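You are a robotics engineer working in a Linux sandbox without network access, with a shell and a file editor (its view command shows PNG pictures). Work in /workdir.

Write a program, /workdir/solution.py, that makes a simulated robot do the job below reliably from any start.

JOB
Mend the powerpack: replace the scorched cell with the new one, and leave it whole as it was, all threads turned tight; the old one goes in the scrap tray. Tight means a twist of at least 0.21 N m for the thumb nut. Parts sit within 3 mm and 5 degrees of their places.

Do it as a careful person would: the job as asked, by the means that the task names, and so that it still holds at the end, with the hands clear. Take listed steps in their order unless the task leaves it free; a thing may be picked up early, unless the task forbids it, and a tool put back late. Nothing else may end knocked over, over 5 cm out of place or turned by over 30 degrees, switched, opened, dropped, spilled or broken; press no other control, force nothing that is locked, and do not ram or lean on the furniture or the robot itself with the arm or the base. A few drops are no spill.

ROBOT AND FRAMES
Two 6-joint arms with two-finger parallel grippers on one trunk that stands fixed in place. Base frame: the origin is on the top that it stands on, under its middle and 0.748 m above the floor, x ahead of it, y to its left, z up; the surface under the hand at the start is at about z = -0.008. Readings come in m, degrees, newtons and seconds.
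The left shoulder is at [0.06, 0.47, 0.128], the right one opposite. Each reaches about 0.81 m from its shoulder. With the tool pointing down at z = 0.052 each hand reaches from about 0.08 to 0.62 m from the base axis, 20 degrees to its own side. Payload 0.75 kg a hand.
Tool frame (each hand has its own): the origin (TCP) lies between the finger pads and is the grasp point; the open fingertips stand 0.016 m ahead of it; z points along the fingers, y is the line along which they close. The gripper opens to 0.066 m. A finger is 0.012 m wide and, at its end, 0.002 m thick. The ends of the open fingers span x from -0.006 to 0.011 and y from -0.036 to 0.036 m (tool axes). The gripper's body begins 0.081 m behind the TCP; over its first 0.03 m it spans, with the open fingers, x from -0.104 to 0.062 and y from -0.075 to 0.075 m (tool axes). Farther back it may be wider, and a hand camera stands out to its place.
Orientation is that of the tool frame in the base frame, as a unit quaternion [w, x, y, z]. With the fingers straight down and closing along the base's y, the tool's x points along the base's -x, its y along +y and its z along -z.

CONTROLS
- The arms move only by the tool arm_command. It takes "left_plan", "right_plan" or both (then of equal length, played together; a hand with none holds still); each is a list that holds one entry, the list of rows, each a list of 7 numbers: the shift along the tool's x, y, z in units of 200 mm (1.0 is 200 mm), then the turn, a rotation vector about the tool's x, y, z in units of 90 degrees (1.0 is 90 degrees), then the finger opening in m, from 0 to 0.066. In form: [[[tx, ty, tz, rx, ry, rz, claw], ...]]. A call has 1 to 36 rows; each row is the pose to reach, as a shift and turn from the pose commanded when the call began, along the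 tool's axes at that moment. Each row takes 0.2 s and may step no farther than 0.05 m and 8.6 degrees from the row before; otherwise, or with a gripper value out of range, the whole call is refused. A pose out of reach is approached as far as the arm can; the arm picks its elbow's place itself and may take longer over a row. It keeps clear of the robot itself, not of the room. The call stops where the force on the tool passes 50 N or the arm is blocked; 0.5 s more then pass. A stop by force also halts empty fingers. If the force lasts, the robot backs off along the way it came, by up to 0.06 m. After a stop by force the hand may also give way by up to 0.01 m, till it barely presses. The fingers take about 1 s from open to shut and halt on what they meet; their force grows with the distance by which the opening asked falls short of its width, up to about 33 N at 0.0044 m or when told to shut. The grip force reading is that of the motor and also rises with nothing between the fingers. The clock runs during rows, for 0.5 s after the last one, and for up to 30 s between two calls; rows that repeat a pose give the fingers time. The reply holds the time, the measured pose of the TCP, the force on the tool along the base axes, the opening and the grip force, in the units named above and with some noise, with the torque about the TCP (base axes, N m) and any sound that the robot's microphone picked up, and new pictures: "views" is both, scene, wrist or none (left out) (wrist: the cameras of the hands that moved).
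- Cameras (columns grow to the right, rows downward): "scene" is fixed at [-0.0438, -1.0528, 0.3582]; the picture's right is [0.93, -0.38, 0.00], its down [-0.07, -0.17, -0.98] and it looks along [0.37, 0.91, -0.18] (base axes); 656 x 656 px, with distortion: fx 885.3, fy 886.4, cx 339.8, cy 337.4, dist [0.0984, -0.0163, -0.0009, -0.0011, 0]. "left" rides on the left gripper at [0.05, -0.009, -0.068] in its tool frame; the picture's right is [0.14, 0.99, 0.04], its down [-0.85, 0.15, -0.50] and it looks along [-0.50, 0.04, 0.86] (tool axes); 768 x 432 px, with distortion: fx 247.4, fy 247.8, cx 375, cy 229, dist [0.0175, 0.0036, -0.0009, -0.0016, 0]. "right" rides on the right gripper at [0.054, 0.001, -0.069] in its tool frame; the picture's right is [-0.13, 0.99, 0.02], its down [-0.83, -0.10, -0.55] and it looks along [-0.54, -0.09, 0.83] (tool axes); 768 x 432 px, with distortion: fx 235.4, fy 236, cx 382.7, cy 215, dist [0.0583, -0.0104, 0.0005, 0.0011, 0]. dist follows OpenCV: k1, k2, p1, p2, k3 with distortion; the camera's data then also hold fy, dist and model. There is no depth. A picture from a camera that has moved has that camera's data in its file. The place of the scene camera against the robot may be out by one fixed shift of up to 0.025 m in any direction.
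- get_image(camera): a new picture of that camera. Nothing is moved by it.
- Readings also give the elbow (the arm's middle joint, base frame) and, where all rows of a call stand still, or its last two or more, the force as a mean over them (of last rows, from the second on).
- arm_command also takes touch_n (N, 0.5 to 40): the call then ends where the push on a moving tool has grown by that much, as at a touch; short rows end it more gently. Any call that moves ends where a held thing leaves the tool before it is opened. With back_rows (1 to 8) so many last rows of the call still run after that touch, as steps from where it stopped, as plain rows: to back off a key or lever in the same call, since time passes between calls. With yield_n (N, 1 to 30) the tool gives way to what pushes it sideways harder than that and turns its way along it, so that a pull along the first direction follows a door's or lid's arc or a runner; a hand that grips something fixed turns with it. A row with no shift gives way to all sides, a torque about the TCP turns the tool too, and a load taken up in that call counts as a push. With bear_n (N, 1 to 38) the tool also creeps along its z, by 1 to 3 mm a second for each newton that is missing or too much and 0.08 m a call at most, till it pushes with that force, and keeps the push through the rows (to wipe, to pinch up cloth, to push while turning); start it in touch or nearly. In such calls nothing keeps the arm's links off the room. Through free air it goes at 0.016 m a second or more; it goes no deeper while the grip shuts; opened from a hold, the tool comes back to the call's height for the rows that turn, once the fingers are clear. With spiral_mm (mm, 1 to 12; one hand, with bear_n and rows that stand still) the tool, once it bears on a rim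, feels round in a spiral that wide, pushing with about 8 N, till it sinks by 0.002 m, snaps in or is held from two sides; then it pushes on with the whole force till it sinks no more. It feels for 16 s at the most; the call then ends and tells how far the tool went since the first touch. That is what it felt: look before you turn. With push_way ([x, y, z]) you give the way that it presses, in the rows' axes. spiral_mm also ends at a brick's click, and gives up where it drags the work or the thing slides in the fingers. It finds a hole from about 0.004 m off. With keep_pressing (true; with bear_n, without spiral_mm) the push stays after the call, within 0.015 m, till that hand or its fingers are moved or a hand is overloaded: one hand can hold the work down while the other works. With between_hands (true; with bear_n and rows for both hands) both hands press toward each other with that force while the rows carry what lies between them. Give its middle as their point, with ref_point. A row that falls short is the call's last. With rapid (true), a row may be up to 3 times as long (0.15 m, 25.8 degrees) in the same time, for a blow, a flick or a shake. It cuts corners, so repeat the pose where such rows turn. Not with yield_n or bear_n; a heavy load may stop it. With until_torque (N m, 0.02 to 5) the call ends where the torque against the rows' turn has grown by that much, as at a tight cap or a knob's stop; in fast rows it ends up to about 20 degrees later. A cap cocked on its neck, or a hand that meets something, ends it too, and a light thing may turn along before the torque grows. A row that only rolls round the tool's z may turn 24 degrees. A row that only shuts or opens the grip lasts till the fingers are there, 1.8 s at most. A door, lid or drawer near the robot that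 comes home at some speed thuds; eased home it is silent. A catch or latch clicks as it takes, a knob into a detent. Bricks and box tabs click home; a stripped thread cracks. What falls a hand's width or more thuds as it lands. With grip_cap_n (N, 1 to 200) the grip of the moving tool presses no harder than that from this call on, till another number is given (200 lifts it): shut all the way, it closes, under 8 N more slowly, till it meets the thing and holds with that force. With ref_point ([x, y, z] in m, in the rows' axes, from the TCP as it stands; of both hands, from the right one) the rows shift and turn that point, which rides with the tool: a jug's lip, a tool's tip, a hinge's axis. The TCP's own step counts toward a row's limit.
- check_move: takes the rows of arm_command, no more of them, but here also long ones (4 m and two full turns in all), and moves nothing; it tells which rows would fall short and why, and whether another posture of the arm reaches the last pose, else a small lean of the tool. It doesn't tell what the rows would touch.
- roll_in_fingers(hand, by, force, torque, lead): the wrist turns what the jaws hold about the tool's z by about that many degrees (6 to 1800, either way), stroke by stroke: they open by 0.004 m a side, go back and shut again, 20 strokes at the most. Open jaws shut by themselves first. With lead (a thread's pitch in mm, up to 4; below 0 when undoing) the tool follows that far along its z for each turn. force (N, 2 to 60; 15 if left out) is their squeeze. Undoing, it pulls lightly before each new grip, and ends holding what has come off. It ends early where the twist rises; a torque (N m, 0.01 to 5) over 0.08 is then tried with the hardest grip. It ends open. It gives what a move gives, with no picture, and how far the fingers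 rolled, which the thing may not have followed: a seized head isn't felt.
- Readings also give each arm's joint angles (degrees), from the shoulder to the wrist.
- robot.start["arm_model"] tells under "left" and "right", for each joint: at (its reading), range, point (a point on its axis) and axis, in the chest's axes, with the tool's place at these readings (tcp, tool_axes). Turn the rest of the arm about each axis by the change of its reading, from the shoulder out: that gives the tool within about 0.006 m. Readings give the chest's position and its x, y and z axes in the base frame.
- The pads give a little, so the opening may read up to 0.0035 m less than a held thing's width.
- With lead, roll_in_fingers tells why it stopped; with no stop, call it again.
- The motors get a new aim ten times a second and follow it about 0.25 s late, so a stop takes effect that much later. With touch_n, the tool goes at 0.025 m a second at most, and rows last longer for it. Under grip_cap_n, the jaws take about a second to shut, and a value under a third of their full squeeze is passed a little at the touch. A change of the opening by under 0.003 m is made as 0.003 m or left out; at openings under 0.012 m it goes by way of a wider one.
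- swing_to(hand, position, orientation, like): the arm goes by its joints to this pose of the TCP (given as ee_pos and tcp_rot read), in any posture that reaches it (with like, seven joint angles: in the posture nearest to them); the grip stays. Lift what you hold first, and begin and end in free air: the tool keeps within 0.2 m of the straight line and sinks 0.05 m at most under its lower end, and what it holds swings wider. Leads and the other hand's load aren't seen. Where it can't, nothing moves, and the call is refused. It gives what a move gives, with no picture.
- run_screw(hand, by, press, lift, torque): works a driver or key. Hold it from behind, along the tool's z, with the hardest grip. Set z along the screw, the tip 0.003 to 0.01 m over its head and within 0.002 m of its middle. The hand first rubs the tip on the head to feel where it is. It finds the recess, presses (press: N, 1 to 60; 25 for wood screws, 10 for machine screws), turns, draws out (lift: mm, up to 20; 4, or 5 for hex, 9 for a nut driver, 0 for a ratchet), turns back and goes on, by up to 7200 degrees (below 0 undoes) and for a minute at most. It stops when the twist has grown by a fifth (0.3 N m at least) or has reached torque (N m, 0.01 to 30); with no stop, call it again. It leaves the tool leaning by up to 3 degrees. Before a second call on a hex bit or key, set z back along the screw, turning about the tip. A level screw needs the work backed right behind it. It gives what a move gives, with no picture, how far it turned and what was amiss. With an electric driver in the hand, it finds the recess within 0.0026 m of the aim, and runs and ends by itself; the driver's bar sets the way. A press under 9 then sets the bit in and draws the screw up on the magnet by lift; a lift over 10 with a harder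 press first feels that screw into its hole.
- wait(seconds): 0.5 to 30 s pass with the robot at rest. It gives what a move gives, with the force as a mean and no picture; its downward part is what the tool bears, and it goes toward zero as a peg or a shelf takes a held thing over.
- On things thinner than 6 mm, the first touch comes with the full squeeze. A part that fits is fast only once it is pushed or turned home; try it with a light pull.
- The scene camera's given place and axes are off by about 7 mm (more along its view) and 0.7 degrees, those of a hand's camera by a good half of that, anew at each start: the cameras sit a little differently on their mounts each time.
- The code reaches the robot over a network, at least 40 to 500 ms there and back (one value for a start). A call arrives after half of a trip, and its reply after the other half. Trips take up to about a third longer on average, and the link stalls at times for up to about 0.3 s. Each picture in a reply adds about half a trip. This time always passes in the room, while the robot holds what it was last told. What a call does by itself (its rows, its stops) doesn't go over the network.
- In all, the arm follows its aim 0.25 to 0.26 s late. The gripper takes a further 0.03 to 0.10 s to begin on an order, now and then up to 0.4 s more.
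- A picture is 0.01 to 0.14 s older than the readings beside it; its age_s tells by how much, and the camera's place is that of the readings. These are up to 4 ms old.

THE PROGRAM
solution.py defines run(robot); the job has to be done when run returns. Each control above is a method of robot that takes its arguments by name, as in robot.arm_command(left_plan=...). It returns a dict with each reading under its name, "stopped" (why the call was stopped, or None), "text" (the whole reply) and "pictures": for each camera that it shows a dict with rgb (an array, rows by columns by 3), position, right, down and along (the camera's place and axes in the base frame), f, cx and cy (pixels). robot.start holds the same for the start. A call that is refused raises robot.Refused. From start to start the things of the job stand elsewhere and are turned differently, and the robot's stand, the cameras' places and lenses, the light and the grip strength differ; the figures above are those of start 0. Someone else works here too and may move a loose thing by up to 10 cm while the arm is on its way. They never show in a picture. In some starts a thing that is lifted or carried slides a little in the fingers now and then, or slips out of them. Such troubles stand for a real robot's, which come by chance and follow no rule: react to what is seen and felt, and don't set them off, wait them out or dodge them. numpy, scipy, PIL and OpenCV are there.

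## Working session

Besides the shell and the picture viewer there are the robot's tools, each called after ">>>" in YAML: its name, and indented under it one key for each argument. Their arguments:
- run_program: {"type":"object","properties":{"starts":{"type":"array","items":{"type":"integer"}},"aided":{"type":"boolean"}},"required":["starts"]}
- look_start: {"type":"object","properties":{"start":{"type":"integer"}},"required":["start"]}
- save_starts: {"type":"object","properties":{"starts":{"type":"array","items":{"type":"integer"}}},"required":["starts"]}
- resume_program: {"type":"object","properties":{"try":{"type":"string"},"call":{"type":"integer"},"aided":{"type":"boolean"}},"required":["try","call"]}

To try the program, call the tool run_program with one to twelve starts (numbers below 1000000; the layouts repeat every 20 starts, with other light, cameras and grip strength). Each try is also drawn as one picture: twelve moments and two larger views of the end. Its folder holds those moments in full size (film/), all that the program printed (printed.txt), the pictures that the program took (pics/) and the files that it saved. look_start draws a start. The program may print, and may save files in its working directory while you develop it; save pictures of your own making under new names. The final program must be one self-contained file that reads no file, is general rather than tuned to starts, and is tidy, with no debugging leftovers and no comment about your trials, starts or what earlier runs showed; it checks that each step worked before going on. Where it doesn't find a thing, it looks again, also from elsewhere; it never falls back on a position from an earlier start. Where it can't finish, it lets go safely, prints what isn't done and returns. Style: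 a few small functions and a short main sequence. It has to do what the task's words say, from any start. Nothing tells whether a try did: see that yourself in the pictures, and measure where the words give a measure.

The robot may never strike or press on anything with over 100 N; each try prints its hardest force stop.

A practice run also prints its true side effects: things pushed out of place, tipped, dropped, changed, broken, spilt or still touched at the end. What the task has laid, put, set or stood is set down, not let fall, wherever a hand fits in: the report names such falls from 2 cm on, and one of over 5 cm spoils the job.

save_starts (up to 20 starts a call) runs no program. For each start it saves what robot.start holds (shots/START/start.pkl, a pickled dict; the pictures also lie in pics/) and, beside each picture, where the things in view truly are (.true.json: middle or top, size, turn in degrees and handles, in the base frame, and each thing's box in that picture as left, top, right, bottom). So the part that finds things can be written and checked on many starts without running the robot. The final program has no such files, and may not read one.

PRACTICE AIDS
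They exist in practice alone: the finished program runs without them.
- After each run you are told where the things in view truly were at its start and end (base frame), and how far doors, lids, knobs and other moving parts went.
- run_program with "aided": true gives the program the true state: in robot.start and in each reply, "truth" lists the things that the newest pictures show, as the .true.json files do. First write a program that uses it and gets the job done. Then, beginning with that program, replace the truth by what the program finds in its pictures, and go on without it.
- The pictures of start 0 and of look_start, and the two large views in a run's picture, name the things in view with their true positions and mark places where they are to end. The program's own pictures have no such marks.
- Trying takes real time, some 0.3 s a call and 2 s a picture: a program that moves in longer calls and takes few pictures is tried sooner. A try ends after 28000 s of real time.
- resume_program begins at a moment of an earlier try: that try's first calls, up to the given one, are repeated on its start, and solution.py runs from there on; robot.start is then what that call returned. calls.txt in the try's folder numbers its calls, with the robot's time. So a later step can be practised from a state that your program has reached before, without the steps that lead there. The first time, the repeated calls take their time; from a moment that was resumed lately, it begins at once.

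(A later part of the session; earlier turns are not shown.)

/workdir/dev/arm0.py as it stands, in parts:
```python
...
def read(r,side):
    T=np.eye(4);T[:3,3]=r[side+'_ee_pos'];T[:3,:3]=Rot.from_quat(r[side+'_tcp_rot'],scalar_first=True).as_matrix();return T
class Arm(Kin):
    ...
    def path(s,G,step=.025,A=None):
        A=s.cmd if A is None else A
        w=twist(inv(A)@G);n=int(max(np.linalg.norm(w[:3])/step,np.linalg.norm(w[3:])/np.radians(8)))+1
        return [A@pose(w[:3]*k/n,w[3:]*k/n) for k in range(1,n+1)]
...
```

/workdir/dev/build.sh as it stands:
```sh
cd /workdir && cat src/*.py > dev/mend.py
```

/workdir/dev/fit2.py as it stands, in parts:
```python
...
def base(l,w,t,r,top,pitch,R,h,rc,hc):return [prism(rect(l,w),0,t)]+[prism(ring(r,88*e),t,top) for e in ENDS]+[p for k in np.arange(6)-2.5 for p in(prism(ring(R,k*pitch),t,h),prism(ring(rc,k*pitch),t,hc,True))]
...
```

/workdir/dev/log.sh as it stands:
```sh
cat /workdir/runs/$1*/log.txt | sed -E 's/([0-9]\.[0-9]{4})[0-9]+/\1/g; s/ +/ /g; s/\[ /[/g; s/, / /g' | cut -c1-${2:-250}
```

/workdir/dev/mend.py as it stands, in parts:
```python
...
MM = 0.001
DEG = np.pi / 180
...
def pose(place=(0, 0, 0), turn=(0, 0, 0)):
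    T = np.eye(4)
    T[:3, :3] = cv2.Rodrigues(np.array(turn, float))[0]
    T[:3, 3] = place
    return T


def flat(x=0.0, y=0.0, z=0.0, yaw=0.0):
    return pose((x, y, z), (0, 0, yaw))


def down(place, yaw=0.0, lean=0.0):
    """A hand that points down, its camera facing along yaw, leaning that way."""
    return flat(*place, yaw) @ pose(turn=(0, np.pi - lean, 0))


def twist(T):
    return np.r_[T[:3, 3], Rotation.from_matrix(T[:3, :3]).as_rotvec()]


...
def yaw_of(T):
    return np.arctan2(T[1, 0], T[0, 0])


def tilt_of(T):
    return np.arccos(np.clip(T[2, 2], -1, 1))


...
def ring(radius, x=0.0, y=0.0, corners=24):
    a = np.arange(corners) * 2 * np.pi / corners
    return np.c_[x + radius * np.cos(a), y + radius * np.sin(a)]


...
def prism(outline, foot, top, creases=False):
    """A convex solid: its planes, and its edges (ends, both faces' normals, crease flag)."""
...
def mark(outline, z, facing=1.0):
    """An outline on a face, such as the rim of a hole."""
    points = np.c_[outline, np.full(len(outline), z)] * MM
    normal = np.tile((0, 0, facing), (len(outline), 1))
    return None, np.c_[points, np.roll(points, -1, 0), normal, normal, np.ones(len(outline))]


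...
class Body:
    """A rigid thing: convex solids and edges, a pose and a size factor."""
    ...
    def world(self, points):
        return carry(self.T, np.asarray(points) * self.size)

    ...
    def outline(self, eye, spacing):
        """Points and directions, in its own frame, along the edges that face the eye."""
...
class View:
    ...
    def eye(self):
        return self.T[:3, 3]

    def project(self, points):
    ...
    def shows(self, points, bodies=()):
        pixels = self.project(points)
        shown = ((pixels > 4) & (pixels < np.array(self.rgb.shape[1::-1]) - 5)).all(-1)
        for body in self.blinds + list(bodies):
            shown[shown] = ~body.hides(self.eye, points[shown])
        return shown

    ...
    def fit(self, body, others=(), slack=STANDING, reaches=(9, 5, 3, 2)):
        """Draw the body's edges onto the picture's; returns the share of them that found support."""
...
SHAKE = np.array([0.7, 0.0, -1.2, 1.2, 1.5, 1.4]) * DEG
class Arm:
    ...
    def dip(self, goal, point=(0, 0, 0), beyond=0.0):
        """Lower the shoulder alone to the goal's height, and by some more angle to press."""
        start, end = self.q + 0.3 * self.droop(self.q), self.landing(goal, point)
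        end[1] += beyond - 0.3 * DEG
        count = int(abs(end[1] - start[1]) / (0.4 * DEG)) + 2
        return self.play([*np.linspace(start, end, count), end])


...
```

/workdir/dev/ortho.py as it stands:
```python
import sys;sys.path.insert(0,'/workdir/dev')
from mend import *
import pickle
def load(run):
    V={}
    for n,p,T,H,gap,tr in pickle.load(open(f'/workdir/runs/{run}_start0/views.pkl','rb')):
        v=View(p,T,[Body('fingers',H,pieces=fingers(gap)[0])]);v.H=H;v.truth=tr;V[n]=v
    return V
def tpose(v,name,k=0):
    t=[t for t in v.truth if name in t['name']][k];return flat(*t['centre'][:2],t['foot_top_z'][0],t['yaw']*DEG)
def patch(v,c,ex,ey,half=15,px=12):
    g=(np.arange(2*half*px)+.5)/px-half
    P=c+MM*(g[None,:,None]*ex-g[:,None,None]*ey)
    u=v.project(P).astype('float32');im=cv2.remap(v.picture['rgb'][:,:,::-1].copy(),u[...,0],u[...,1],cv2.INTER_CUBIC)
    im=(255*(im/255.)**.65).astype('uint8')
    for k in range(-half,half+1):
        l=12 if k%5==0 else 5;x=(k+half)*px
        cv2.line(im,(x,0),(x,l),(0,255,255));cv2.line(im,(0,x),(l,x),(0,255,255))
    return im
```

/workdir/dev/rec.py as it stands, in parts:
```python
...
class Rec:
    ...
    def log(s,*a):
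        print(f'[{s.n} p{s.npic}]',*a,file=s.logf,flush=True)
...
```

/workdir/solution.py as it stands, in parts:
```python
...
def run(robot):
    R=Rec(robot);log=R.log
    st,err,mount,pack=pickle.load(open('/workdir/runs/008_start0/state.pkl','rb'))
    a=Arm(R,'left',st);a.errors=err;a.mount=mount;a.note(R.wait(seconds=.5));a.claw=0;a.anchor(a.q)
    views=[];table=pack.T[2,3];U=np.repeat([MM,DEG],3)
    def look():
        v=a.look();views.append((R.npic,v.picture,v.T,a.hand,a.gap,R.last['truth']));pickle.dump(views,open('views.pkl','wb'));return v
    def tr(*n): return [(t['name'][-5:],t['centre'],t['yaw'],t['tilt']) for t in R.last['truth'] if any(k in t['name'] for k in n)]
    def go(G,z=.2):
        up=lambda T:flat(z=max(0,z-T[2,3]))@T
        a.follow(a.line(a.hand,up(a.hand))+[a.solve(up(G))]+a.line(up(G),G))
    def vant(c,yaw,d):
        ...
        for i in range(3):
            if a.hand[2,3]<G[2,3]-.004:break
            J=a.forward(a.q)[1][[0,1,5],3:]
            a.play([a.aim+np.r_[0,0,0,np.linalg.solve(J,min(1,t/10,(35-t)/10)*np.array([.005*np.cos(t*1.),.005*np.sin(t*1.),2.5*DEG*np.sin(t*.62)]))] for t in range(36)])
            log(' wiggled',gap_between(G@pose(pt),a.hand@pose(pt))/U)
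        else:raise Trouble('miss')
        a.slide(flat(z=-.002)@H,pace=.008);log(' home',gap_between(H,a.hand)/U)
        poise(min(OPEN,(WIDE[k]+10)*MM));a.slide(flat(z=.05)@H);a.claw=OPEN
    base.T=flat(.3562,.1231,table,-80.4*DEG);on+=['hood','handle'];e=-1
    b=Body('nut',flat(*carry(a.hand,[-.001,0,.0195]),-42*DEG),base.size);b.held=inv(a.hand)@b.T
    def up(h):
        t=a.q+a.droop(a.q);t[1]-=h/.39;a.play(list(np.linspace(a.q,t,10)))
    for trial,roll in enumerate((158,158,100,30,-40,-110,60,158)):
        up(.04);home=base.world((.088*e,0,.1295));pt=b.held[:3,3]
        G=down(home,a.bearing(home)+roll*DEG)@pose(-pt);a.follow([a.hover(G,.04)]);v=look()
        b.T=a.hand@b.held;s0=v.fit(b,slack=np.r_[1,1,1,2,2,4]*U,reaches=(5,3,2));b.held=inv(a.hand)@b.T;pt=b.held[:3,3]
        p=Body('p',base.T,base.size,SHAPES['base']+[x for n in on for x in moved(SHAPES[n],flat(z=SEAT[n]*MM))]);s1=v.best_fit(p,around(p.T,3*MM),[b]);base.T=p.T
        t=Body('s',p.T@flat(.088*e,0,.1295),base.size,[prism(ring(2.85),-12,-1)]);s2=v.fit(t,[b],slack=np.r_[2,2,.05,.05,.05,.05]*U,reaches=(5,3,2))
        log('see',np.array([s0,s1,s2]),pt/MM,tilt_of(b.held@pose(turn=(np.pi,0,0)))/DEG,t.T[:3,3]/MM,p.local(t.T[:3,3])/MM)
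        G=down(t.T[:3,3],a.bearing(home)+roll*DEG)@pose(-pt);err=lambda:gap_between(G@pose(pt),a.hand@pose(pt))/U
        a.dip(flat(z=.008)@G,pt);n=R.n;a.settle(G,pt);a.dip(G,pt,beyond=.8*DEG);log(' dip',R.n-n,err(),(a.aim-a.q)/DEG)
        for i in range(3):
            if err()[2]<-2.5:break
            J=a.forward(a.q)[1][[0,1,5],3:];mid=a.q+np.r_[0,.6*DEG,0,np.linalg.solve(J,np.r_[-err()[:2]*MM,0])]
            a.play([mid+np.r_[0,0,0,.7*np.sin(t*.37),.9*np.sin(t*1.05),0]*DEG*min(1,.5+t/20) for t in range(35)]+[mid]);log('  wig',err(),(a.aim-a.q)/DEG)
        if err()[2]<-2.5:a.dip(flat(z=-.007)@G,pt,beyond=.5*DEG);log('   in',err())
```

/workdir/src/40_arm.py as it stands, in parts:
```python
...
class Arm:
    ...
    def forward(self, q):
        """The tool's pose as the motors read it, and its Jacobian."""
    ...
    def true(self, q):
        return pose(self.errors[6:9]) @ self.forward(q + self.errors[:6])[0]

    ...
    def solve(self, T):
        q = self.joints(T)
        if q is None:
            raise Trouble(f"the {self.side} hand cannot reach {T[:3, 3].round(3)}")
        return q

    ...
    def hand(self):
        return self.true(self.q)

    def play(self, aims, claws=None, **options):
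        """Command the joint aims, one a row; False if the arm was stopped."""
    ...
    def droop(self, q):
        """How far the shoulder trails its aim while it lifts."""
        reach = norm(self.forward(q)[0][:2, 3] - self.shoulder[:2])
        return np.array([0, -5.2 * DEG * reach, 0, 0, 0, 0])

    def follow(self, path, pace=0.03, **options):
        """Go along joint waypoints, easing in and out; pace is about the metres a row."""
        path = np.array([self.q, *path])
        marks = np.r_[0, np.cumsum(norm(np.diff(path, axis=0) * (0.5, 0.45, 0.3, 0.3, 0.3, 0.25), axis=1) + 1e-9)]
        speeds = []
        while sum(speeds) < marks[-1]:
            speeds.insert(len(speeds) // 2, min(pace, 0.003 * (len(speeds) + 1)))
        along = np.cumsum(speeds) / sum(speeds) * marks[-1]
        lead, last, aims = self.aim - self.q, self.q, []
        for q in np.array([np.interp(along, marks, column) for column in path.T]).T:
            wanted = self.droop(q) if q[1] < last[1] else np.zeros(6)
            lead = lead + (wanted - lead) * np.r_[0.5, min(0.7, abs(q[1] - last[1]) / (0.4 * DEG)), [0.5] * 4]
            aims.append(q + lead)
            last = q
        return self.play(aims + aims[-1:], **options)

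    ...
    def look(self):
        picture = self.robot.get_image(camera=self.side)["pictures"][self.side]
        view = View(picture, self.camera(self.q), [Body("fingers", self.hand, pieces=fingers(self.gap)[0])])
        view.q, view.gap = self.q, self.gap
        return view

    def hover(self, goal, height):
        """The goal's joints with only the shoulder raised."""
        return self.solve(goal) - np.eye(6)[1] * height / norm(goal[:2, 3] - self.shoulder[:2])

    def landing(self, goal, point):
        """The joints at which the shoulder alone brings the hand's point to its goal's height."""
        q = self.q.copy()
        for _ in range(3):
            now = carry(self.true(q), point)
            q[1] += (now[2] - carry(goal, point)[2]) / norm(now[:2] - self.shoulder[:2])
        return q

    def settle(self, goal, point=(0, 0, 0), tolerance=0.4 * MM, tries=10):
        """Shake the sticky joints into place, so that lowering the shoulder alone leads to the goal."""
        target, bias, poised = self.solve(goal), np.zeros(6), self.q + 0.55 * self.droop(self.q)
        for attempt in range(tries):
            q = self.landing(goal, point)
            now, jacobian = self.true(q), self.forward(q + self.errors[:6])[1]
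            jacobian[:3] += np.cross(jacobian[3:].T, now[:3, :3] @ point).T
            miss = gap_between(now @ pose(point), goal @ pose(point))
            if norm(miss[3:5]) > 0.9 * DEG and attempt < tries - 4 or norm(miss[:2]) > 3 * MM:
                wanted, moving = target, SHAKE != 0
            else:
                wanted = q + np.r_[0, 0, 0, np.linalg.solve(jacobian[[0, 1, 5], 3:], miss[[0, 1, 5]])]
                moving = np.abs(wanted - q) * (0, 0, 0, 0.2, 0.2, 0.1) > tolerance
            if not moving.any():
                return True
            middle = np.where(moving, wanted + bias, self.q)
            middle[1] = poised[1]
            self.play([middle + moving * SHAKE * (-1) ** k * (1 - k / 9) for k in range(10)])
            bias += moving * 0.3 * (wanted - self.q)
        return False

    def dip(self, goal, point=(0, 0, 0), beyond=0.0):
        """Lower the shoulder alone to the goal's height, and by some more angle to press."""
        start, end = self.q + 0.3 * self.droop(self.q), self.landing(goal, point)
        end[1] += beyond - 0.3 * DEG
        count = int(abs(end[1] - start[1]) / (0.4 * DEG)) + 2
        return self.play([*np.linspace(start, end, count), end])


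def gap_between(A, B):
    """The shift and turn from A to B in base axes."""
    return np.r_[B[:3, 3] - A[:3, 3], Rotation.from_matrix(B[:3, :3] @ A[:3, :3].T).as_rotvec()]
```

```bash
cd /workdir; sh dev/log.sh 018 330
```

```text
[5 p1] see [0.49 0.87 0. ] [0.39 0.43 21.03] 1.5264 [342.22 209.89 121.53] [-88.03 0. 129.54]
[17 p1] dip 11 [-0.14 0.39 -0.48 -0.6 -0.81 0.25] [0.04 0.5 -0.1 -0.05 0.11 -0.08]
[18 p1] wig [0.17 0.32 -0.47 -0.55 -0.85 0.24] [-0.01 0.55 0.07 0.12 -0.12 -0.03]
[19 p1] wig [0.27 0.23 -0.52 -0.46 -0.91 0.14] [-0.06 0.56 0.04 0.22 -0.04 -0.02]
[20 p1] wig [0.6 -0.02 -0.78 -0.42 -1.02 0.07] [-0.05 0.55 0.02 0.21 0.1 -0.04]
[23 p2] see [0.51 0.89 0.57] [0.07 0.55 21.57] 1.7871 [341.48 209.67 121.55] [-88.26 -0.6 129.54]
[28 p2] dip 4 [-0.42 1.01 -1.18 0.11 -0.18 0.05] [-0.02 0.44 -0.16 0.07 -0.03 -0.04]
[29 p2] wig [0.29 0.13 -1.28 -0.01 -0.41 -0.02] [-0.07 0.57 0.02 0.21 -0.03 -0.04]
[30 p2] wig [-0.05 0.38 -1.32 0.15 -0.4 -0.11] [-0.07 0.59 0. 0.19 -0.08 -0.02]
[31 p2] wig [-0.01 0.47 -1.35 0.3 -0.51 -0.27] [-0.1 0.59 0.01 0.27 -0.1 -0.01]
[34 p3] see [0.45 0.69 0.53] [-0.05 0.6 21.75] 1.5316 [341.16 209.93 120.75] [-88.57 -0.88 129.54]
[38 p3] dip 3 [-0.87 0.23 -0.71 -0.06 0.17 0.18] [-0.01 0.46 -0.09 -0.05 0.01 -0.05]
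[39 p3] wig [0.63 1.92 -6.06 0.72 0.27 0.12] [0.04 -0.08 -0.15 0.4 -0.01 -0. ]
[40 p3] in [0.89 2.34 -7.63 0.92 0.28 0.11]
[43 p4] see [0.63 0.74 0.5 ] [-0.1 0.52 21.73] 2.0237 [339.78 209.79 121.23] [-88.81 -0.92 129.54]
[53 p4] dip 9 [-0.56 0.38 -1.32 -0.36 -0.41 0.09] [-0.03 0.36 -0.08 -0.08 0.01 -0.02]
[54 p4] wig [2.14 0.25 -5.91 -0.1 -0.39 0.25] [0.16 -0.13 0.07 0.15 0.28 -0.04]
[55 p4] in [2.37 0.27 -8.32 -0.1 -0.38 0.27]
[58 p5] see [0.54 0.77 0.66] [-0.11 0.48 21.46] 2.5279 [338.91 209.87 121.59] [-88.88 -0.25 129.54]
[67 p5] dip 8 [-0.76 0.25 -1.42 -0.14 -0.32 0.19] [-0.06 0.33 -0.05 -0.03 -0.03 -0.09]
[68 p5] wig [0.71 -0.82 -7.41 0.14 -0.02 0.21] [0.03 -0.31 0.03 -0.1 0.26 0.04]
[69 p5] in [0.89 -1.14 -8.3 0.19 0.02 0.21]
[72 p6] see [0.59 0.58 0.59] [-0.05 0.51 21.37] 3.1603 [338.67 211.25 121.93] [-88.94 0.19 129.54]
[75 p6] dip 2 [-0.37 0.81 -1.68 0.29 -0.31 0.09] [-0.03 0.33 -0.1 0.13 0. -0.1 ]
[76 p6] wig [0.16 0.6 -1.76 0.32 -0.44 -0.04] [-0.03 0.55 0.05 0.21 -0.16 0.06]
[77 p6] wig [1.16 -0.3 -1.75 0.23 -0.66 -0.08] [-0.05 0.52 0.11 0.26 0.11 -0.07]
[78 p6] wig [0.69 -0.39 -1.78 0.39 -0.57 -0.26] [-0.09 0.53 0.09 0.22 0.1 0.02]
[81 p7] see [0.64 0.63 0.67] [-0.17 0.49 21.3 ] 3.5151 [338.22 210.71 121.09] [-88.79 -0.7 129.54]
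[84 p7] dip 2 [-0.62 -0.38 -0.81 0.25 -0.28 -0.26] [-0.04 0.41 -0.04 -0.05 -0.02 0.03]
[85 p7] wig [0.31 -0.26 -0.82 0.47 -0.57 -0.37] [-0.1 0.53 0.09 0.16 -0.02 -0.03]
[86 p7] wig [0.43 0.14 -0.71 0.68 -0.61 -0.49] [-0.05 0.56 0.07 0.2 -0.03 0.01]
[87 p7] wig [0.72 -0.52 -0.82 0.71 -0.72 -0.71] [-0.1 0.51 0.09 0.22 0.11 0.07]
[90 p8] see [0.55 0.82 0. ] [-0.11 0.54 21.23] 3.7854 [338.61 211.81 121.47] [-88.03 0. 129.54]
[93 p8] dip 2 [-0.71 -0.15 -1.78 0.25 -0.23 0.03] [0.02 0.26 -0.04 -0.12 0.05 0.01]
[94 p8] wig [-0.46 0.48 -8.13 1.05 0.17 -0.09] [-0.09 -0.26 -0.12 0.15 0.02 -0.01]
[95 p8] in [-0.55 0.48 -8.13 1.05 0.17 -0.09]
```

```bash
cd /workdir && cp solution.py dev/exp18.py && python3 - <<'E'
s=open('solution.py').read()
i=s.index("    base.T=flat(.3562")
s=s[:i]+'''    pt=np.array([0,.0005,.021]);G=flat(z=.0065)@a.hand;rng=np.random.default_rng(2)
    err=lambda q=None:gap_between(G@pose(pt),a.true(a.q if q is None else q)@pose(pt))[:3]/MM
    q0=a.q.copy();S=np.eye(6)[1]*DEG;J=a.forward(a.q)[1][[0,1,5],3:];q0[2]-=.15*DEG
    for k in range(45):
        a.play([a.aim*[1,0,1,1,1,1]+(q0[1]/DEG-3.9)*S]*3)
        d=rng.normal(0,.0009,2);t=q0+np.r_[0,0,0,np.linalg.solve(J,np.r_[d,0])]
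        a.play([t-2.9*S+SHAKE*[0,0,0,1,1,1]*(-1)**i*(1-i/6) for i in range(7)]);e0=err();l=err(a.landing(G,pt))
        a.play([t+x*S for x in np.linspace(-2.2,-.2,5)]);e1=err();e2=''
        if e1[2]>-2.5:a.play([t+x*S for x in (1,2,2)]);e2=err()
        log(e0[2].round(1),l[:2],e1,e2)
'''
open('solution.py','w').write(s)
E
tail -1 runs/018_start0/calls.txt
```

```text
507 1302.3 s arm_command
```

>>> resume_program:
  try: "018_start0"
  call: 507
  aided: true

```text
start 0: the program ran to its end; ended at 1571 s after 178 calls; force stops 0; side effects: pack nut0 is still touched; picture: runs/019_start0/film.png
truly, at the start (base frame, m): powerpack base middle [0.36, 0.121, 0.056], turned -78.0 degrees; cell middle [0.404, -0.053, 0.024], turned 66.0 degrees; pack hood middle [0.36, 0.121, 0.051], turned -78.0 degrees; carrying handle middle [0.36, 0.121, 0.118], turned -78.0 degrees; thumb nut middle [0.341, 0.207, 0.117], turned -78.0 degrees; thumb nut middle [0.379, 0.035, 0.117], turned -78.0 degrees; pack scrap top [0.503, -0.176, -0.005], turned -84.0 degrees; mug middle [0.134, -0.137, 0.039], turned 141.0 degrees; scrap tray middle [0.503, -0.176, 0.006], turned -84.0 degrees; leaflet middle [0.62, 0.21, 0.118], turned -72.0 degrees
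truly, at the end (base frame, m): powerpack base middle [0.356, 0.127, 0.056], turned -78.0 degrees; cell middle [0.404, -0.053, 0.024], turned 66.0 degrees; pack hood middle [0.357, 0.127, 0.051], turned -78.0 degrees; carrying handle middle [0.356, 0.127, 0.118], turned -78.0 degrees; thumb nut middle [0.339, 0.209, 0.13], turned -42.0 degrees; pack scrap top [0.503, -0.176, -0.005], turned -84.0 degrees; leaflet middle [0.62, 0.21, 0.118], turned -72.0 degrees; mug middle [0.134, -0.137, 0.039], turned 141.0 degrees; scrap tray middle [0.503, -0.176, 0.006], turned -84.0 degrees
```

```bash
cd /workdir; sh dev/log.sh 019 330 | cut -d' ' -f3-
```

```text
6.3 [0.19 -1.03] [0. 0.25 -5.29] 
6.3 [-0.49 -1.94] [-0.69 -2.3 0.68] [-0.55 -2.3 0.81]
6.8 [1.71 1.35] [1.31 1.19 0.47] [1.33 1.1 0.69]
6.7 [-2.37 0.79] [-1.7 0.93 0.62] [-0.39 0.88 -6.8 ]
6.0 [-0.25 -0.86] [-0.2 -1.57 0.71] [-0.07 -1.58 0.84]
3.9 [0.57 -0.54] [0.92 -0.14 0.68] [0.95 -0.2 0.83]
5.8 [0.56 -1.04] [0.4 -1.05 0.59] [0.4 -1.05 0.77]
8.1 [-0.35 0.32] [-0.14 0.01 0.83] [-0.04 -0.06 0.9 ]
6.2 [0.48 -1.97] [1.31 -0.98 0.49] [1.34 -1.08 0.6 ]
5.5 [0.07 -0.75] [0.09 -0.46 0.38] [0.14 -0.43 0.55]
5.3 [0.97 -0.26] [0.9 -0.04 0.76] [0.99 -0.15 0.84]
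6.9 [-0.77 1.38] [-0.77 0.97 -5.31] 
4.1 [-2.57 2.42] [-1.71 1.38 -1.39] [-1.56 1.09 -6.72]
4.8 [0.64 0.04] [1.42 -0.79 0.63] [1.57 -0.92 0.69]
7.3 [-1.52 -1.73] [-1.43 -1.69 0.61] [-1.45 -1.68 0.67]
6.8 [1.21 -0.56] [1.17 -0.47 0.55] [1.16 -0.62 0.66]
7.9 [1.7 0.94] [0.8 0.73 -1.21] [1.02 0.61 -1.15]
6.8 [0.4 -0.31] [0.39 0.07 -1.4 ] [0.52 0.04 -1.22]
5.2 [0.47 0.36] [0.13 0.15 -1.33] [0.34 0.01 -1.15]
9.1 [-0.06 0.26] [-0.55 -0.56 -1.55] [-0.49 -0.7 -1.37]
6.0 [-0.51 1.57] [-0.33 1.81 -1.16] [-0.14 1.68 -0.98]
5.2 [-1.16 -1.13] [-1.09 -1.37 -1.42] [-1.02 -1.43 -1.25]
7.3 [-1.29 1.37] [-1.06 0.6 -1.81] [-1.43 1.5 -8.4 ]
3.7 [-0.47 1.98] [-0.74 1.29 -1.56] [-1.19 2.36 -8.82]
4.1 [-2.97 1.61] [-1.9 2.12 -4.64] 
5.8 [0.43 -1.49] [0.73 -0.94 -1.25] [0.78 -1. -1.19]
6.2 [-0.7 0.69] [-0.98 0.53 -1.5 ] [-0.94 0.41 -1.32]
4.0 [-0.18 0.24] [-1.13 0.64 -1.31] [-1.1 0.64 -1.21]
5.5 [2.19 -0.51] [2.54 -0. -1.11] [2.61 -0.11 -1. ]
5.6 [0.39 -1.35] [0.26 -0.98 -1.43] [0.37 -1.06 -1.2 ]
5.9 [0.3 0.01] [0.23 -0.14 -1.31] [0.3 -0.17 -1.16]
5.9 [-0.38 -0.18] [-0.06 0.23 -1.36] [0.01 0.2 -1.2 ]
6.7 [0.06 0.8 ] [0.01 0.18 -1.52] [0.06 0.07 -1.42]
5.8 [-3.73 -0.47] [-3.75 -0.92 -1.41] [-3.43 -1.1 -1.29]
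5.8 [0.1 1.14] [0.16 0.78 -1.55] [0.29 0.62 -1.38]
5.8 [1.04 0.17] [1.84 0.47 -1.43] [1.85 0.28 -1.25]
6.2 [0.22 -0.1 ] [-0.15 0.19 -1.38] [-0.08 0.14 -1.25]
6.2 [0.39 -1.59] [0.36 -1.38 -1.37] [0.37 -1.38 -1.19]
4.6 [-0.48 1.43] [-1.52 2.06 -4.52] 
6.9 [-0.44 1.2 ] [-0.41 1.33 -1.69] [-0.55 2.5 -8.77]
4.1 [-0.74 -0.25] [-0.65 -0.05 -1.76] [-0.54 -0.12 -1.67]
7.1 [0.92 -0.21] [1.36 -0.16 -1.67] [1.33 -0.21 -1.49]
7.4 [-0.27 -0.92] [-0.83 -0.43 -1.82] [-0.81 -0.51 -1.73]
5.9 [-0.89 0.71] [-1.05 0.32 -1.6 ] [-0.93 0.25 -1.51]
6.4 [1.64 -1.13] [1.3 -1.41 -1.68] [1.45 -1.42 -1.64]
```

```bash
cd /workdir && python3 - <<'E'
s=open('src/40_arm.py').read()
s=s.replace('''    def follow(self''','''    def poised(self):
        """The aim that leaves every joint in the middle of its friction."""
        return self.q + 0.55 * self.droop(self.q) - np.eye(6)[2] * 0.15 * DEG

    def follow(self''')
s=s.replace("np.zeros(6), self.q + 0.55 * self.droop(self.q)","np.zeros(6), self.poised()").replace("wanted + bias, self.q)","wanted + bias, self.poised())")
s=s.replace("""        start, end = self.q + 0.3 * self.droop(self.q), self.landing(goal, point)
        end[1] += beyond - 0.3 * DEG
""","""        start, end = self.poised(), self.poised()
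        end[1] = self.landing(goal, point)[1] + beyond - 0.3 * DEG
""").replace("tolerance=0.4 * MM, tries=10","tolerance=0.5 * MM, tries=6").replace("tries - 4","tries - 3")
open('src/40_arm.py','w').write(s)
s=open('dev/exp18.py').read()
s=s.replace("beyond=.8*DEG","beyond=2.3*DEG").replace("(158,158,100,30,-40,-110,60,158)","(158,100,30,-40,-110,158)")
s=s.replace("mid=a.q+np.r_[0,.6*DEG,0,","mid=a.q+np.r_[0,2*DEG,-.15*DEG,")
s=s.replace("[mid+np.r_[0,0,0,.7*np.sin(t*.37),.9*np.sin(t*1.05),0]*DEG*min(1,.5+t/20) for t in range(35)]+[mid]","[mid+np.r_[0,0,0,np.cos(t*.6),np.sin(t*.6),0]*DEG*(.7+.35*i) for t in range(12)]+[mid]")
s+='''    start=a.poised();r6=np.eye(6)[5]*a.inward;span=315*DEG
    for k in range(9):
        start[1]=a.q[1]+.5*DEG
        ok=a.play([start]*3+[start+r6*x for x in np.linspace(0,span,15 if k<6 else 32)[1:]]+[start+r6*span],[a.claw]+[0]*35,**({} if k<6 else dict(until_torque=.15)))
        log(k,ok,err()[:3],a.gap,(a.aim-a.q)/DEG,a.reply['left_wrist_torque'],a.q[5]/DEG)
        if not ok:break
        mid=start.copy();mid[1]=a.poised()[1]
        a.play([mid+r6*span]*3+[mid+r6*x for x in np.linspace(span,0,15)[1:]],[0,0]+[.036]*15)
        v=look();b.T=flat(*t.T[:2,3],home[2]-.0075-.000875*k,yaw_of(a.hand@b.held));log(v.fit(b,reaches=(5,3,2)),twist(inv(base.T)@b.T)/U,tr('nut','base')[:2])
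    look();log(tr('nut','base'))
'''
open('solution.py','w').write(s)
E
sh dev/build.sh
```

```text
(no output)
```

>>> resume_program:
  try: "015_start0"
  call: 412
  aided: true

```text
start 0: the program ran to its end; ended at 1215 s after 83 calls; force stops 0; side effects: pack nut0 is still touched; picture: runs/020_start0/film.png
truly, at the start (base frame, m): powerpack base middle [0.36, 0.121, 0.056], turned -78.0 degrees; cell middle [0.404, -0.053, 0.024], turned 66.0 degrees; pack hood middle [0.36, 0.121, 0.051], turned -78.0 degrees; carrying handle middle [0.36, 0.121, 0.118], turned -78.0 degrees; thumb nut middle [0.341, 0.207, 0.117], turned -78.0 degrees; thumb nut middle [0.379, 0.035, 0.117], turned -78.0 degrees; pack scrap top [0.503, -0.176, -0.005], turned -84.0 degrees; mug middle [0.134, -0.137, 0.039], turned 141.0 degrees; scrap tray middle [0.503, -0.176, 0.006], turned -84.0 degrees; leaflet middle [0.62, 0.21, 0.118], turned -72.0 degrees
truly, at the end (base frame, m): powerpack base middle [0.358, 0.124, 0.057], turned -81.0 degrees; cell middle [0.404, -0.053, 0.024], turned 66.0 degrees; pack hood middle [0.359, 0.124, 0.051], turned -81.0 degrees; carrying handle middle [0.359, 0.124, 0.118], turned -81.0 degrees; thumb nut middle [0.344, 0.211, 0.118], turned -157.0 degrees; pack scrap top [0.503, -0.176, -0.005], turned -84.0 degrees; leaflet middle [0.62, 0.21, 0.118], turned -72.0 degrees; mug middle [0.134, -0.137, 0.039], turned 141.0 degrees; scrap tray middle [0.503, -0.176, 0.006], turned -84.0 degrees
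```

```bash
cd /workdir; sh dev/log.sh 020 330
```

```text
[5 p1] see [0.5 0.88 0. ] [0.39 0.43 21.02] 1.5206 [342.05 209.95 121.45] [-88.03 0. 129.54]
[12 p1] dip 6 [0.31 0.3 -0.43 -0.35 -0.53 -0.01] [0.08 1.97 -0.19 -0.03 0.03 0.04]
[13 p1] wig [0.46 0.12 -0.43 -0.39 -0.03 0.22] [0.2 1.72 0.22 -0.25 -0.43 0.04]
[14 p1] wig [0.93 -0.53 -0.44 -0.45 0.19 0.23] [0.08 1.77 0.15 -0.08 -0.12 0.09]
[15 p1] wig [1.72 -1.09 -0.43 -0.45 0.56 0.38] [0.16 1.63 0.34 -0.19 -0.1 0.06]
[18 p2] see [0.44 0.73 0.55] [0.05 0.57 21.65] 1.3883 [341.24 209.98 121.19] [-88.55 -0.49 129.54]
[21 p2] dip 2 [-0.35 0.87 -1.05 -0.1 0.36 -0.24] [0.01 1.91 -0.24 0.02 0.03 -0.01]
[22 p2] wig [0.65 0.24 -0.82 -0.44 0.55 -0.04] [0.25 1.86 0.08 -0.28 -0.24 0.13]
[23 p2] wig [2.24 -0.84 -0.65 -0.77 0.64 0.19] [0.21 1.77 0.19 -0.13 0.13 0.01]
[24 p2] wig [3.66 -1.93 -0.74 -1.01 1.23 0.56] [0.35 1.47 0.54 -0.33 0.19 0.04]
[27 p3] see [0.65 0.74 0.6 ] [-0.05 0.48 21.79] 1.4174 [341.22 209.8 121.43] [-88.62 -0.6 129.54]
[32 p3] dip 4 [-0.24 0.33 -1.12 -0.31 0.99 0.11] [-0.02 1.79 -0.09 -0.02 -0.1 -0.01]
[33 p3] wig [0.81 -0.56 -1.13 -0.48 1.07 0.21] [0.11 1.78 0.14 -0.16 -0.14 0.05]
[34 p3] wig [1.2 -1.04 -1.2 -0.36 1.42 0.36] [0.07 1.65 0.3 -0.11 -0.16 -0.06]
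[35 p3] wig [1.91 0.74 -9.14 0.79 2.59 0.46] [0.22 0.58 0.19 0.09 -0.11 0.09]
[36 p3] in [1.82 0.74 -9.14 0.79 2.59 0.46]
[39 p4] see [0.57 0.81 0.71] [-0.29 0.41 20.86] 4.9534 [341.42 210.25 121.48] [-88.93 -0.08 129.54]
[42 p4] dip 2 [0.15 0.51 -0.91 0.3 0.5 -0.11] [-0.02 1.81 -0.07 0.11 -0.11 0.06]
[43 p4] wig [0.94 -0.01 -0.99 0.14 0.67 0.04] [0.15 1.82 0.08 -0.1 -0.13 0.03]
[44 p4] wig [1.29 -1.96 -8.31 0.54 1.45 0.1 ] [-0.05 0.76 0.08 -0.05 0.36 -0.09]
[45 p4] in [1.1 -2.04 -8.41 0.63 1.39 0.09]
[48 p5] see [0.59 0.6 0.61] [-0.18 0.58 20.81] 4.4604 [341.58 210.66 121.85] [-88.96 0.13 129.54]
[51 p5] dip 2 [0.27 -0.6 -1.41 0.5 0.12 -0.09] [-0.07 1.64 0.05 0.07 -0.2 -0.06]
[52 p5] wig [0.69 -0.68 -1.47 0.92 0.39 -0.08] [-0.04 1.59 0.38 0.06 -0.43 -0.06]
[53 p5] wig [1.56 -1.01 -1.42 1.02 0.56 0.02] [0.08 1.71 0.25 -0.05 -0.03 -0.02]
[54 p5] wig [2.89 -2.13 -1.55 0.96 0.92 0.16] [0.17 1.52 0.48 -0.2 0.16 0.06]
[58 p6] see [0.45 0.85 0. ] [0.61 0.48 21.88] 3.4964 [341.98 209.67 121.11] [-88.03 -0. 129.54]
[60 p6] dip 1 [0.63 -0.07 1.53 -0.27 -0.22 -0.19] [0.05 2.17 -0.08 -0.04 -0.03 0.03]
[61 p6] wig [0.85 -0.31 1.54 -0.16 0.05 -0.16] [0.05 1.74 0.2 0. -0.22 0.02]
[62 p6] wig [1.53 -0.86 1.06 0.07 0.38 0.05] [0.04 1.54 0.37 0.05 -0.21 -0.19]
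[63 p6] wig [2.2 -1.49 1.45 -0.03 0.85 0.18] [0.22 1.65 0.4 -0.28 0.01 0.13]
[64 p6] 0 True [1.83 0.99 -4.08] 0.0258 [0.08 -0.24 -0.25 0.16 -0.43 -0.14] [0.33 0.24 0.04] -158.0396
[66 p7] 0.1241 [-86.48 1.71 125.42 -0.35 0.46 37.35] [(' base' [0.358 0.124 0.056] -81.0 0) ('b nut' [0.344 0.211 0.123] 4.0 0)]
[67 p7] 1 True [4.12 1.11 -6.32] 0.026 [0.09 0.06 -0.15 0.57 -0.13 -0.46] [0.32 -0.43 0.01] -157.7227
[69 p8] 0.1295 [-86.93 1.67 123.78 -0.35 0.45 40.5 ] [(' base' [0.358 0.124 0.056] -81.0 0) ('b nut' [0.344 0.211 0.122] 48.0 0)]
[70 p8] 2 True [5.04 0.82 -8.3 ] 0.026 [0.18 0.2 -0.14 0.52 0.11 -0.58] [0.48 0.07 0.08] -157.5997
[72 p9] 0.1052 [-87.08 1.8 122.67 -0.38 0.43 36.86] [(' base' [0.358 0.124 0.056] -81.0 0) ('b nut' [0.344 0.211 0.121] 92.0 0)]
[73 p9] 3 True [4.93 0.87 -10.75] 0.026 [0.16 0.19 -0.19 0.53 0.16 -0.36] [0.45 -0.09 0.06] -157.8149
[75 p10] 0.1362 [-87.64 1.44 121.25 -0.4 0.49 36.71] [(' base' [0.358 0.124 0.056] -81.0 0) ('b nut' [0.344 0.211 0.12] 137.0 0)]
[76 p10] 4 True [4.51 0.86 -12.71] 0.026 [0.14 0.17 -0.09 0.49 -0.03 -0.48] [0.69 -0.06 0.06] -157.7015
[78 p11] 0.1410 [-87.59 1.45 120.43 -0.37 0.44 35.27] [(' base' [0.358 0.124 0.056] -81.0 0) ('b nut' [0.344 0.211 0.119] -178.0 0)]
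[79 p11] 5 True [4.51 0.96 -14.68] 0.026 [0.08 0.2 -0.07 0.63 -0.04 -0.62] [0.53 0.02 0.07] -157.5593
[81 p12] 0.1466 [-87.51 1.25 119.69 -0.47 0.42 33.53] [(' base' [0.358 0.124 0.056] -81.0 0) ('b nut' [0.344 0.211 0.118] -133.0 0)]
[82 p12] arm_command STOP stopped in row 8 (left hand): the torque grew by the amount asked; the commanded pose is now the measured one
[82 p12] 6 False [2.53 0.06 -15.66] 0.026 [0. 0. 0. 0. 0. 0.] [-0.26 -0.35 -0.08] 132.4346
[83 p13] [(' base' [0.358 0.124 0.057] -81.0 0) ('b nut' [0.344 0.211 0.118] -157.0 0)]
```

```bash
cd /workdir && cat >> dev/ortho.py <<'E'
def overlay(v,bodies,centre=None,half=(64,80),k=6):
    im=v.picture['rgb'][:,:,::-1];im=(255*(im/255.)**.7).astype('uint8')
    c=np.int32(v.project(np.array(centre)[None])[0]) if centre is not None else np.array([384,216])
    o=c-half;M=np.float32([[k,0,(-o[0]+.5)*k-.5],[0,k,(-o[1]+.5)*k-.5]]);im=cv2.warpAffine(im,M,(2*half[0]*k,2*half[1]*k),flags=cv2.INTER_CUBIC)
    for b in bodies:
        P=b.world(b.outline(v.eye,3/v.focal[0])[0]);P=P[v.shows(P,bodies)]
        for p in v.project(P):cv2.circle(im,tuple(np.int32(((p-o+.5)*k-.5)*16)),20,(0,0,255),-1,cv2.LINE_AA,4)
    return im
np.set_printoptions(precision=2,suppress=True,linewidth=170);U=np.repeat([MM,DEG],3)
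E
python3 - <<'E'
import sys;sys.path.insert(0,'/workdir/dev')
from ortho import *
V=load('020');ims=[]
print([t for t in V[1].truth if 'nut' in t['name']][0])
for n in (1,2,3,4):
    v=V[n];b=Body('nut',v.H@pose((0,.0005,.021),(np.pi,0,0))@flat(yaw=22.5*DEG));s=v.fit(b,slack=np.r_[1,1,1,3,3,4]*U);print(s,twist(pose(turn=(np.pi,0,0))@inv(v.H)@b.T)/U)
    t=Body('s',flat(.3412,.21,.1215),1.,[prism(ring(2.85),-12,-1)]);s2=v.fit(t,[b],slack=np.r_[2,2,.05,.05,.05,.05]*U,reaches=(5,3,2))
    ims.append(overlay(v,[b,t],b.T[:3,3],half=(60,75),k=4))
cv2.imwrite('/tmp/a.png',np.hstack(ims))
E
```

```text
{'name': 'thumb nut', 'centre': [0.338, 0.211, 0.166], 'size': [0.029, 0.029, 0.017], 'yaw': -42.0, 'tilt': 8, 'foot_top_z': [0.155, 0.176]}
0.502495569024635 [  0.25  -0.48 -21.61  -1.09   0.72  22.78]
0.442239713919356 [  0.03  -0.55 -21.7   -0.87   0.94  22.12]
0.6398163236444183 [  0.06  -0.44 -21.65  -0.82   0.9   22.67]
0.5778413994692146 [ -0.26  -0.35 -20.7    0.18   5.27  21.38]
```

View /tmp/a.png

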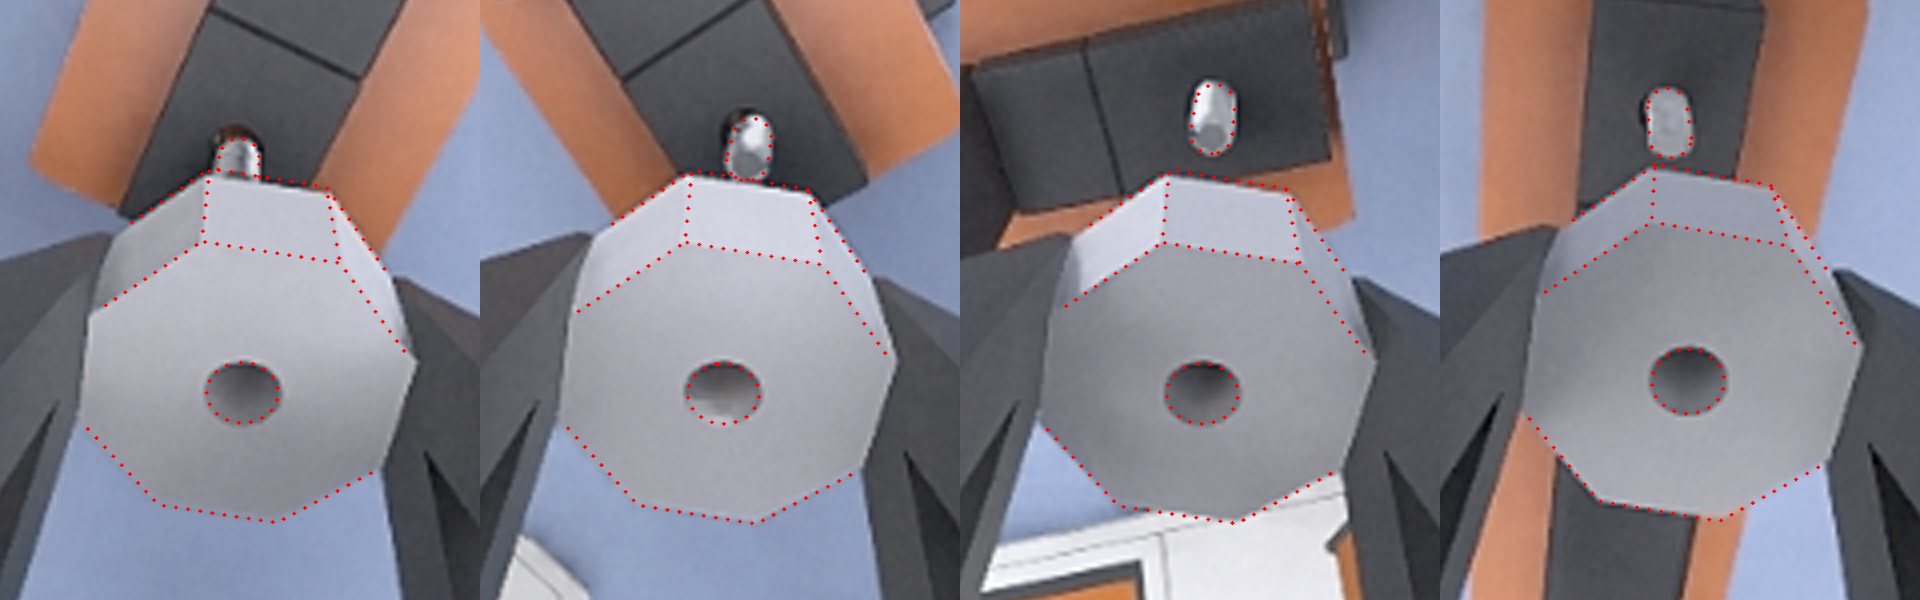

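```bash
cd /workdir && python3 - <<'E'
import sys;sys.path.insert(0,'/workdir/dev')
from ortho import *
A=[];B=[]
for run,ns in(('018',range(1,9)),('020',range(1,7))):
  V=load(run)
  for n in ns:
    v=V[n];t=[t for t in v.truth if 'nut' in t['name'] and t['centre'][2]>.1][0];out=[]
    for blinds,h in((v.blinds,17),([],17),([],16.5)):
        v.blinds=blinds
        b=Body('nut',v.H@pose((0,.0005,.021),(np.pi,0,0))@flat(yaw=22.5*DEG),1.,[prism(ring(14.6, corners=8), 0, h, True), mark(ring(3.1), h)]);s=v.fit(b,slack=np.r_[3,3,3,9,9,9]*U);out+=[round(s,2),(twist(pose(turn=(np.pi,0,0))@inv(v.H)@b.T)/U)[[0,2,4]]]
    d=np.array(t['centre'])-b.world((0,0,.0085));print(d/MM,*out,t['tilt'],round(tilt_of(b.T)/DEG,1))
    A.append(np.c_[v.H[:2,:2],np.eye(2)]);B.append(d[:2]/MM)
print(np.linalg.lstsq(np.vstack(A),np.hstack(B),rcond=None)[:2])
E
```

```text
[-0.56 -0.86 -0.15] 0.52 [  0.16 -21.82   0.66] 0.52 [  0.66 -20.58   1.2 ] 0.54 [  0.78 -20.1    0.78] 8 4.5
[-0.47 -1.28 -0.38] 0.49 [ -0.12 -21.91   1.43] 0.52 [  0.44 -20.42   2.13] 0.54 [  0.61 -19.99   1.54] 8 4.2
[-1.79 -1.45 -0.24] 0.44 [ -0.08 -21.82   1.2 ] 0.42 [  0.54 -20.53   1.37] 0.44 [  0.65 -20.07   1.  ] 6 4.5
[-2.34 -0.11  0.06] 0.63 [ -0.12 -21.7    1.92] 0.62 [  0.35 -20.72   2.04] 0.64 [  0.55 -20.15   1.56] 4 6.2
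[-1.56  0.83 -0.93] 0.55 [ -0.03 -21.3    2.52] 0.56 [  0.42 -20.6    2.49] 0.59 [  0.56 -20.03   2.18] 5 7.6
[-0.16  0.5   0.56] 0.59 [ -0.09 -21.4    3.28] 0.59 [  0.37 -20.72   3.06] 0.61 [  0.48 -20.18   2.82] 5 6.4
[-2.65 -0.79 -0.05] 0.63 [ -0.18 -21.32   3.52] 0.6 [  0.26 -20.63   3.26] 0.62 [  0.43 -20.02   2.95] 6 6.8
[-0.37 -0.86 -0.36] 0.54 [ -0.1  -21.22   3.69] 0.56 [  0.36 -20.39   3.77] 0.57 [  0.49 -19.85   3.5 ] 5 2.3
[-0.47 -1.03 -0.22] 0.52 [  0.17 -21.8    0.65] 0.51 [  0.61 -20.56   1.37] 0.54 [  0.79 -20.1    0.75] 8 4.6
[-1.6  -1.63  0.23] 0.45 [ -0.1  -21.92   1.04] 0.44 [  0.5  -20.53   1.33] 0.46 [  0.65 -20.09   0.81] 7 4.9
[-2.52  0.29  0.11] 0.65 [ -0.08 -21.83   1.05] 0.61 [  0.52 -21.04   0.62] 0.64 [  0.66 -20.44   0.34] 4 5.6
[-1.78  1.03 -0.01] 0.59 [ -0.29 -20.65   5.53] 0.61 [  0.05 -20.11   5.59] 0.63 [  0.21 -19.56   5.27] 8 10.7
[-0.9   0.46  0.01] 0.59 [ -0.07 -20.74   4.08] 0.59 [  0.41 -20.11   3.8 ] 0.61 [  0.54 -19.56   3.55] 7 7.8
[-0.89 -0.85  0.15] 0.5 [  0.16 -24.06   1.38] 0.55 [  0.68 -22.74   1.84] 0.56 [  0.82 -22.37   1.22] 8 4.5
(array([ 1.15, -0.26, -1.32, -0.14]), array([1.27]))
```

```bash
cd /workdir && cp solution.py dev/exp20.py && python3 - <<'E'
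s=open('solution.py').read()
i=s.index("    base.T=flat(.3562")
s=s[:i].replace('a.claw=0;a.anchor','a.claw=.036;a.anchor')+'''    G=down((.345,.211,table+.137),yaw_of(a.hand)+np.pi);a.follow([a.hover(G,.03)]);v=look()
    b=Body('nut',flat(.3445,.211,table+.118,-133*DEG),base.size);log(v.fit(b),twist(b.T)/U);G[:2,3]=b.T[:2,3]
    a.settle(G);a.dip(G);err=lambda:gap_between(G,a.hand)/U;log(err())
    start=a.poised();r6=np.eye(6)[5]*a.inward;span=315*DEG
    for k in range(3):
        start[1]=a.poised()[1];on=start.copy();on[1]=a.q[1]-.3*DEG
        ok=a.play([start]*2+[on+r6*x for x in np.linspace(0,span,32)]+[on+r6*span],[a.claw]+[0]*34,until_torque=.12)
        log(k,ok,err()[:3],a.gap,(a.aim-a.q)/DEG,a.reply['left_wrist_torque'],a.q[5]/DEG)
        if not ok:break
        mid=start.copy();mid[1]=a.poised()[1]
        a.play([mid+r6*span]*3+[mid+r6*x for x in np.linspace(span,0,15)[1:]],[0,0]+[.036]*15);look();log(tr('nut','base')[:2])
    look();log(tr('nut','base')[:2])
    for k in range(8):
        a.play([a.aim+r6*1.5*DEG]*2);look();log(round((a.aim-a.q)[5]/DEG,2),a.reply['left_wrist_torque'][2],round(a.q[5]/DEG,2),err()[:3],tr('nut','base')[:2])
    t=a.poised();t[1]=a.q[1]+5*DEG;t[2]+=.9*DEG;a.play(list(np.linspace(a.aim,t,6)));log('press',err(),a.reply['left_wrist_force'])
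    for k in range(12):
        a.play([a.aim+r6*1.5*DEG]*2);look();log(round((a.aim-a.q)[5]/DEG,2),a.reply['left_wrist_torque'][2],round(a.q[5]/DEG,2),err()[:3],tr('nut','base')[:2])
'''
open('solution.py','w').write(s)
E
```

```text
(no output)
```

>>> resume_program:
  try: "020_start0"
  call: 493
  aided: true

```text
start 0: the program ran to its end; ended at 1257 s after 51 calls; force stops 0; side effects: pack nut0 is still touched; picture: runs/021_start0/film.png
truly, at the start (base frame, m): powerpack base middle [0.36, 0.121, 0.056], turned -78.0 degrees; cell middle [0.404, -0.053, 0.024], turned 66.0 degrees; pack hood middle [0.36, 0.121, 0.051], turned -78.0 degrees; carrying handle middle [0.36, 0.121, 0.118], turned -78.0 degrees; thumb nut middle [0.341, 0.207, 0.117], turned -78.0 degrees; thumb nut middle [0.379, 0.035, 0.117], turned -78.0 degrees; pack scrap top [0.503, -0.176, -0.005], turned -84.0 degrees; mug middle [0.134, -0.137, 0.039], turned 141.0 degrees; scrap tray middle [0.503, -0.176, 0.006], turned -84.0 degrees; leaflet middle [0.62, 0.21, 0.118], turned -72.0 degrees
truly, at the end (base frame, m): powerpack base middle [0.356, 0.123, 0.056], turned -80.0 degrees; cell middle [0.404, -0.053, 0.024], turned 66.0 degrees; pack hood middle [0.357, 0.122, 0.051], turned -80.0 degrees; carrying handle middle [0.356, 0.122, 0.118], turned -80.0 degrees; thumb nut middle [0.34, 0.21, 0.118], turned 131.0 degrees; pack scrap top [0.503, -0.176, -0.005], turned -84.0 degrees; leaflet middle [0.62, 0.21, 0.118], turned -72.0 degrees; mug middle [0.134, -0.137, 0.039], turned 141.0 degrees; scrap tray middle [0.503, -0.176, 0.006], turned -84.0 degrees
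```

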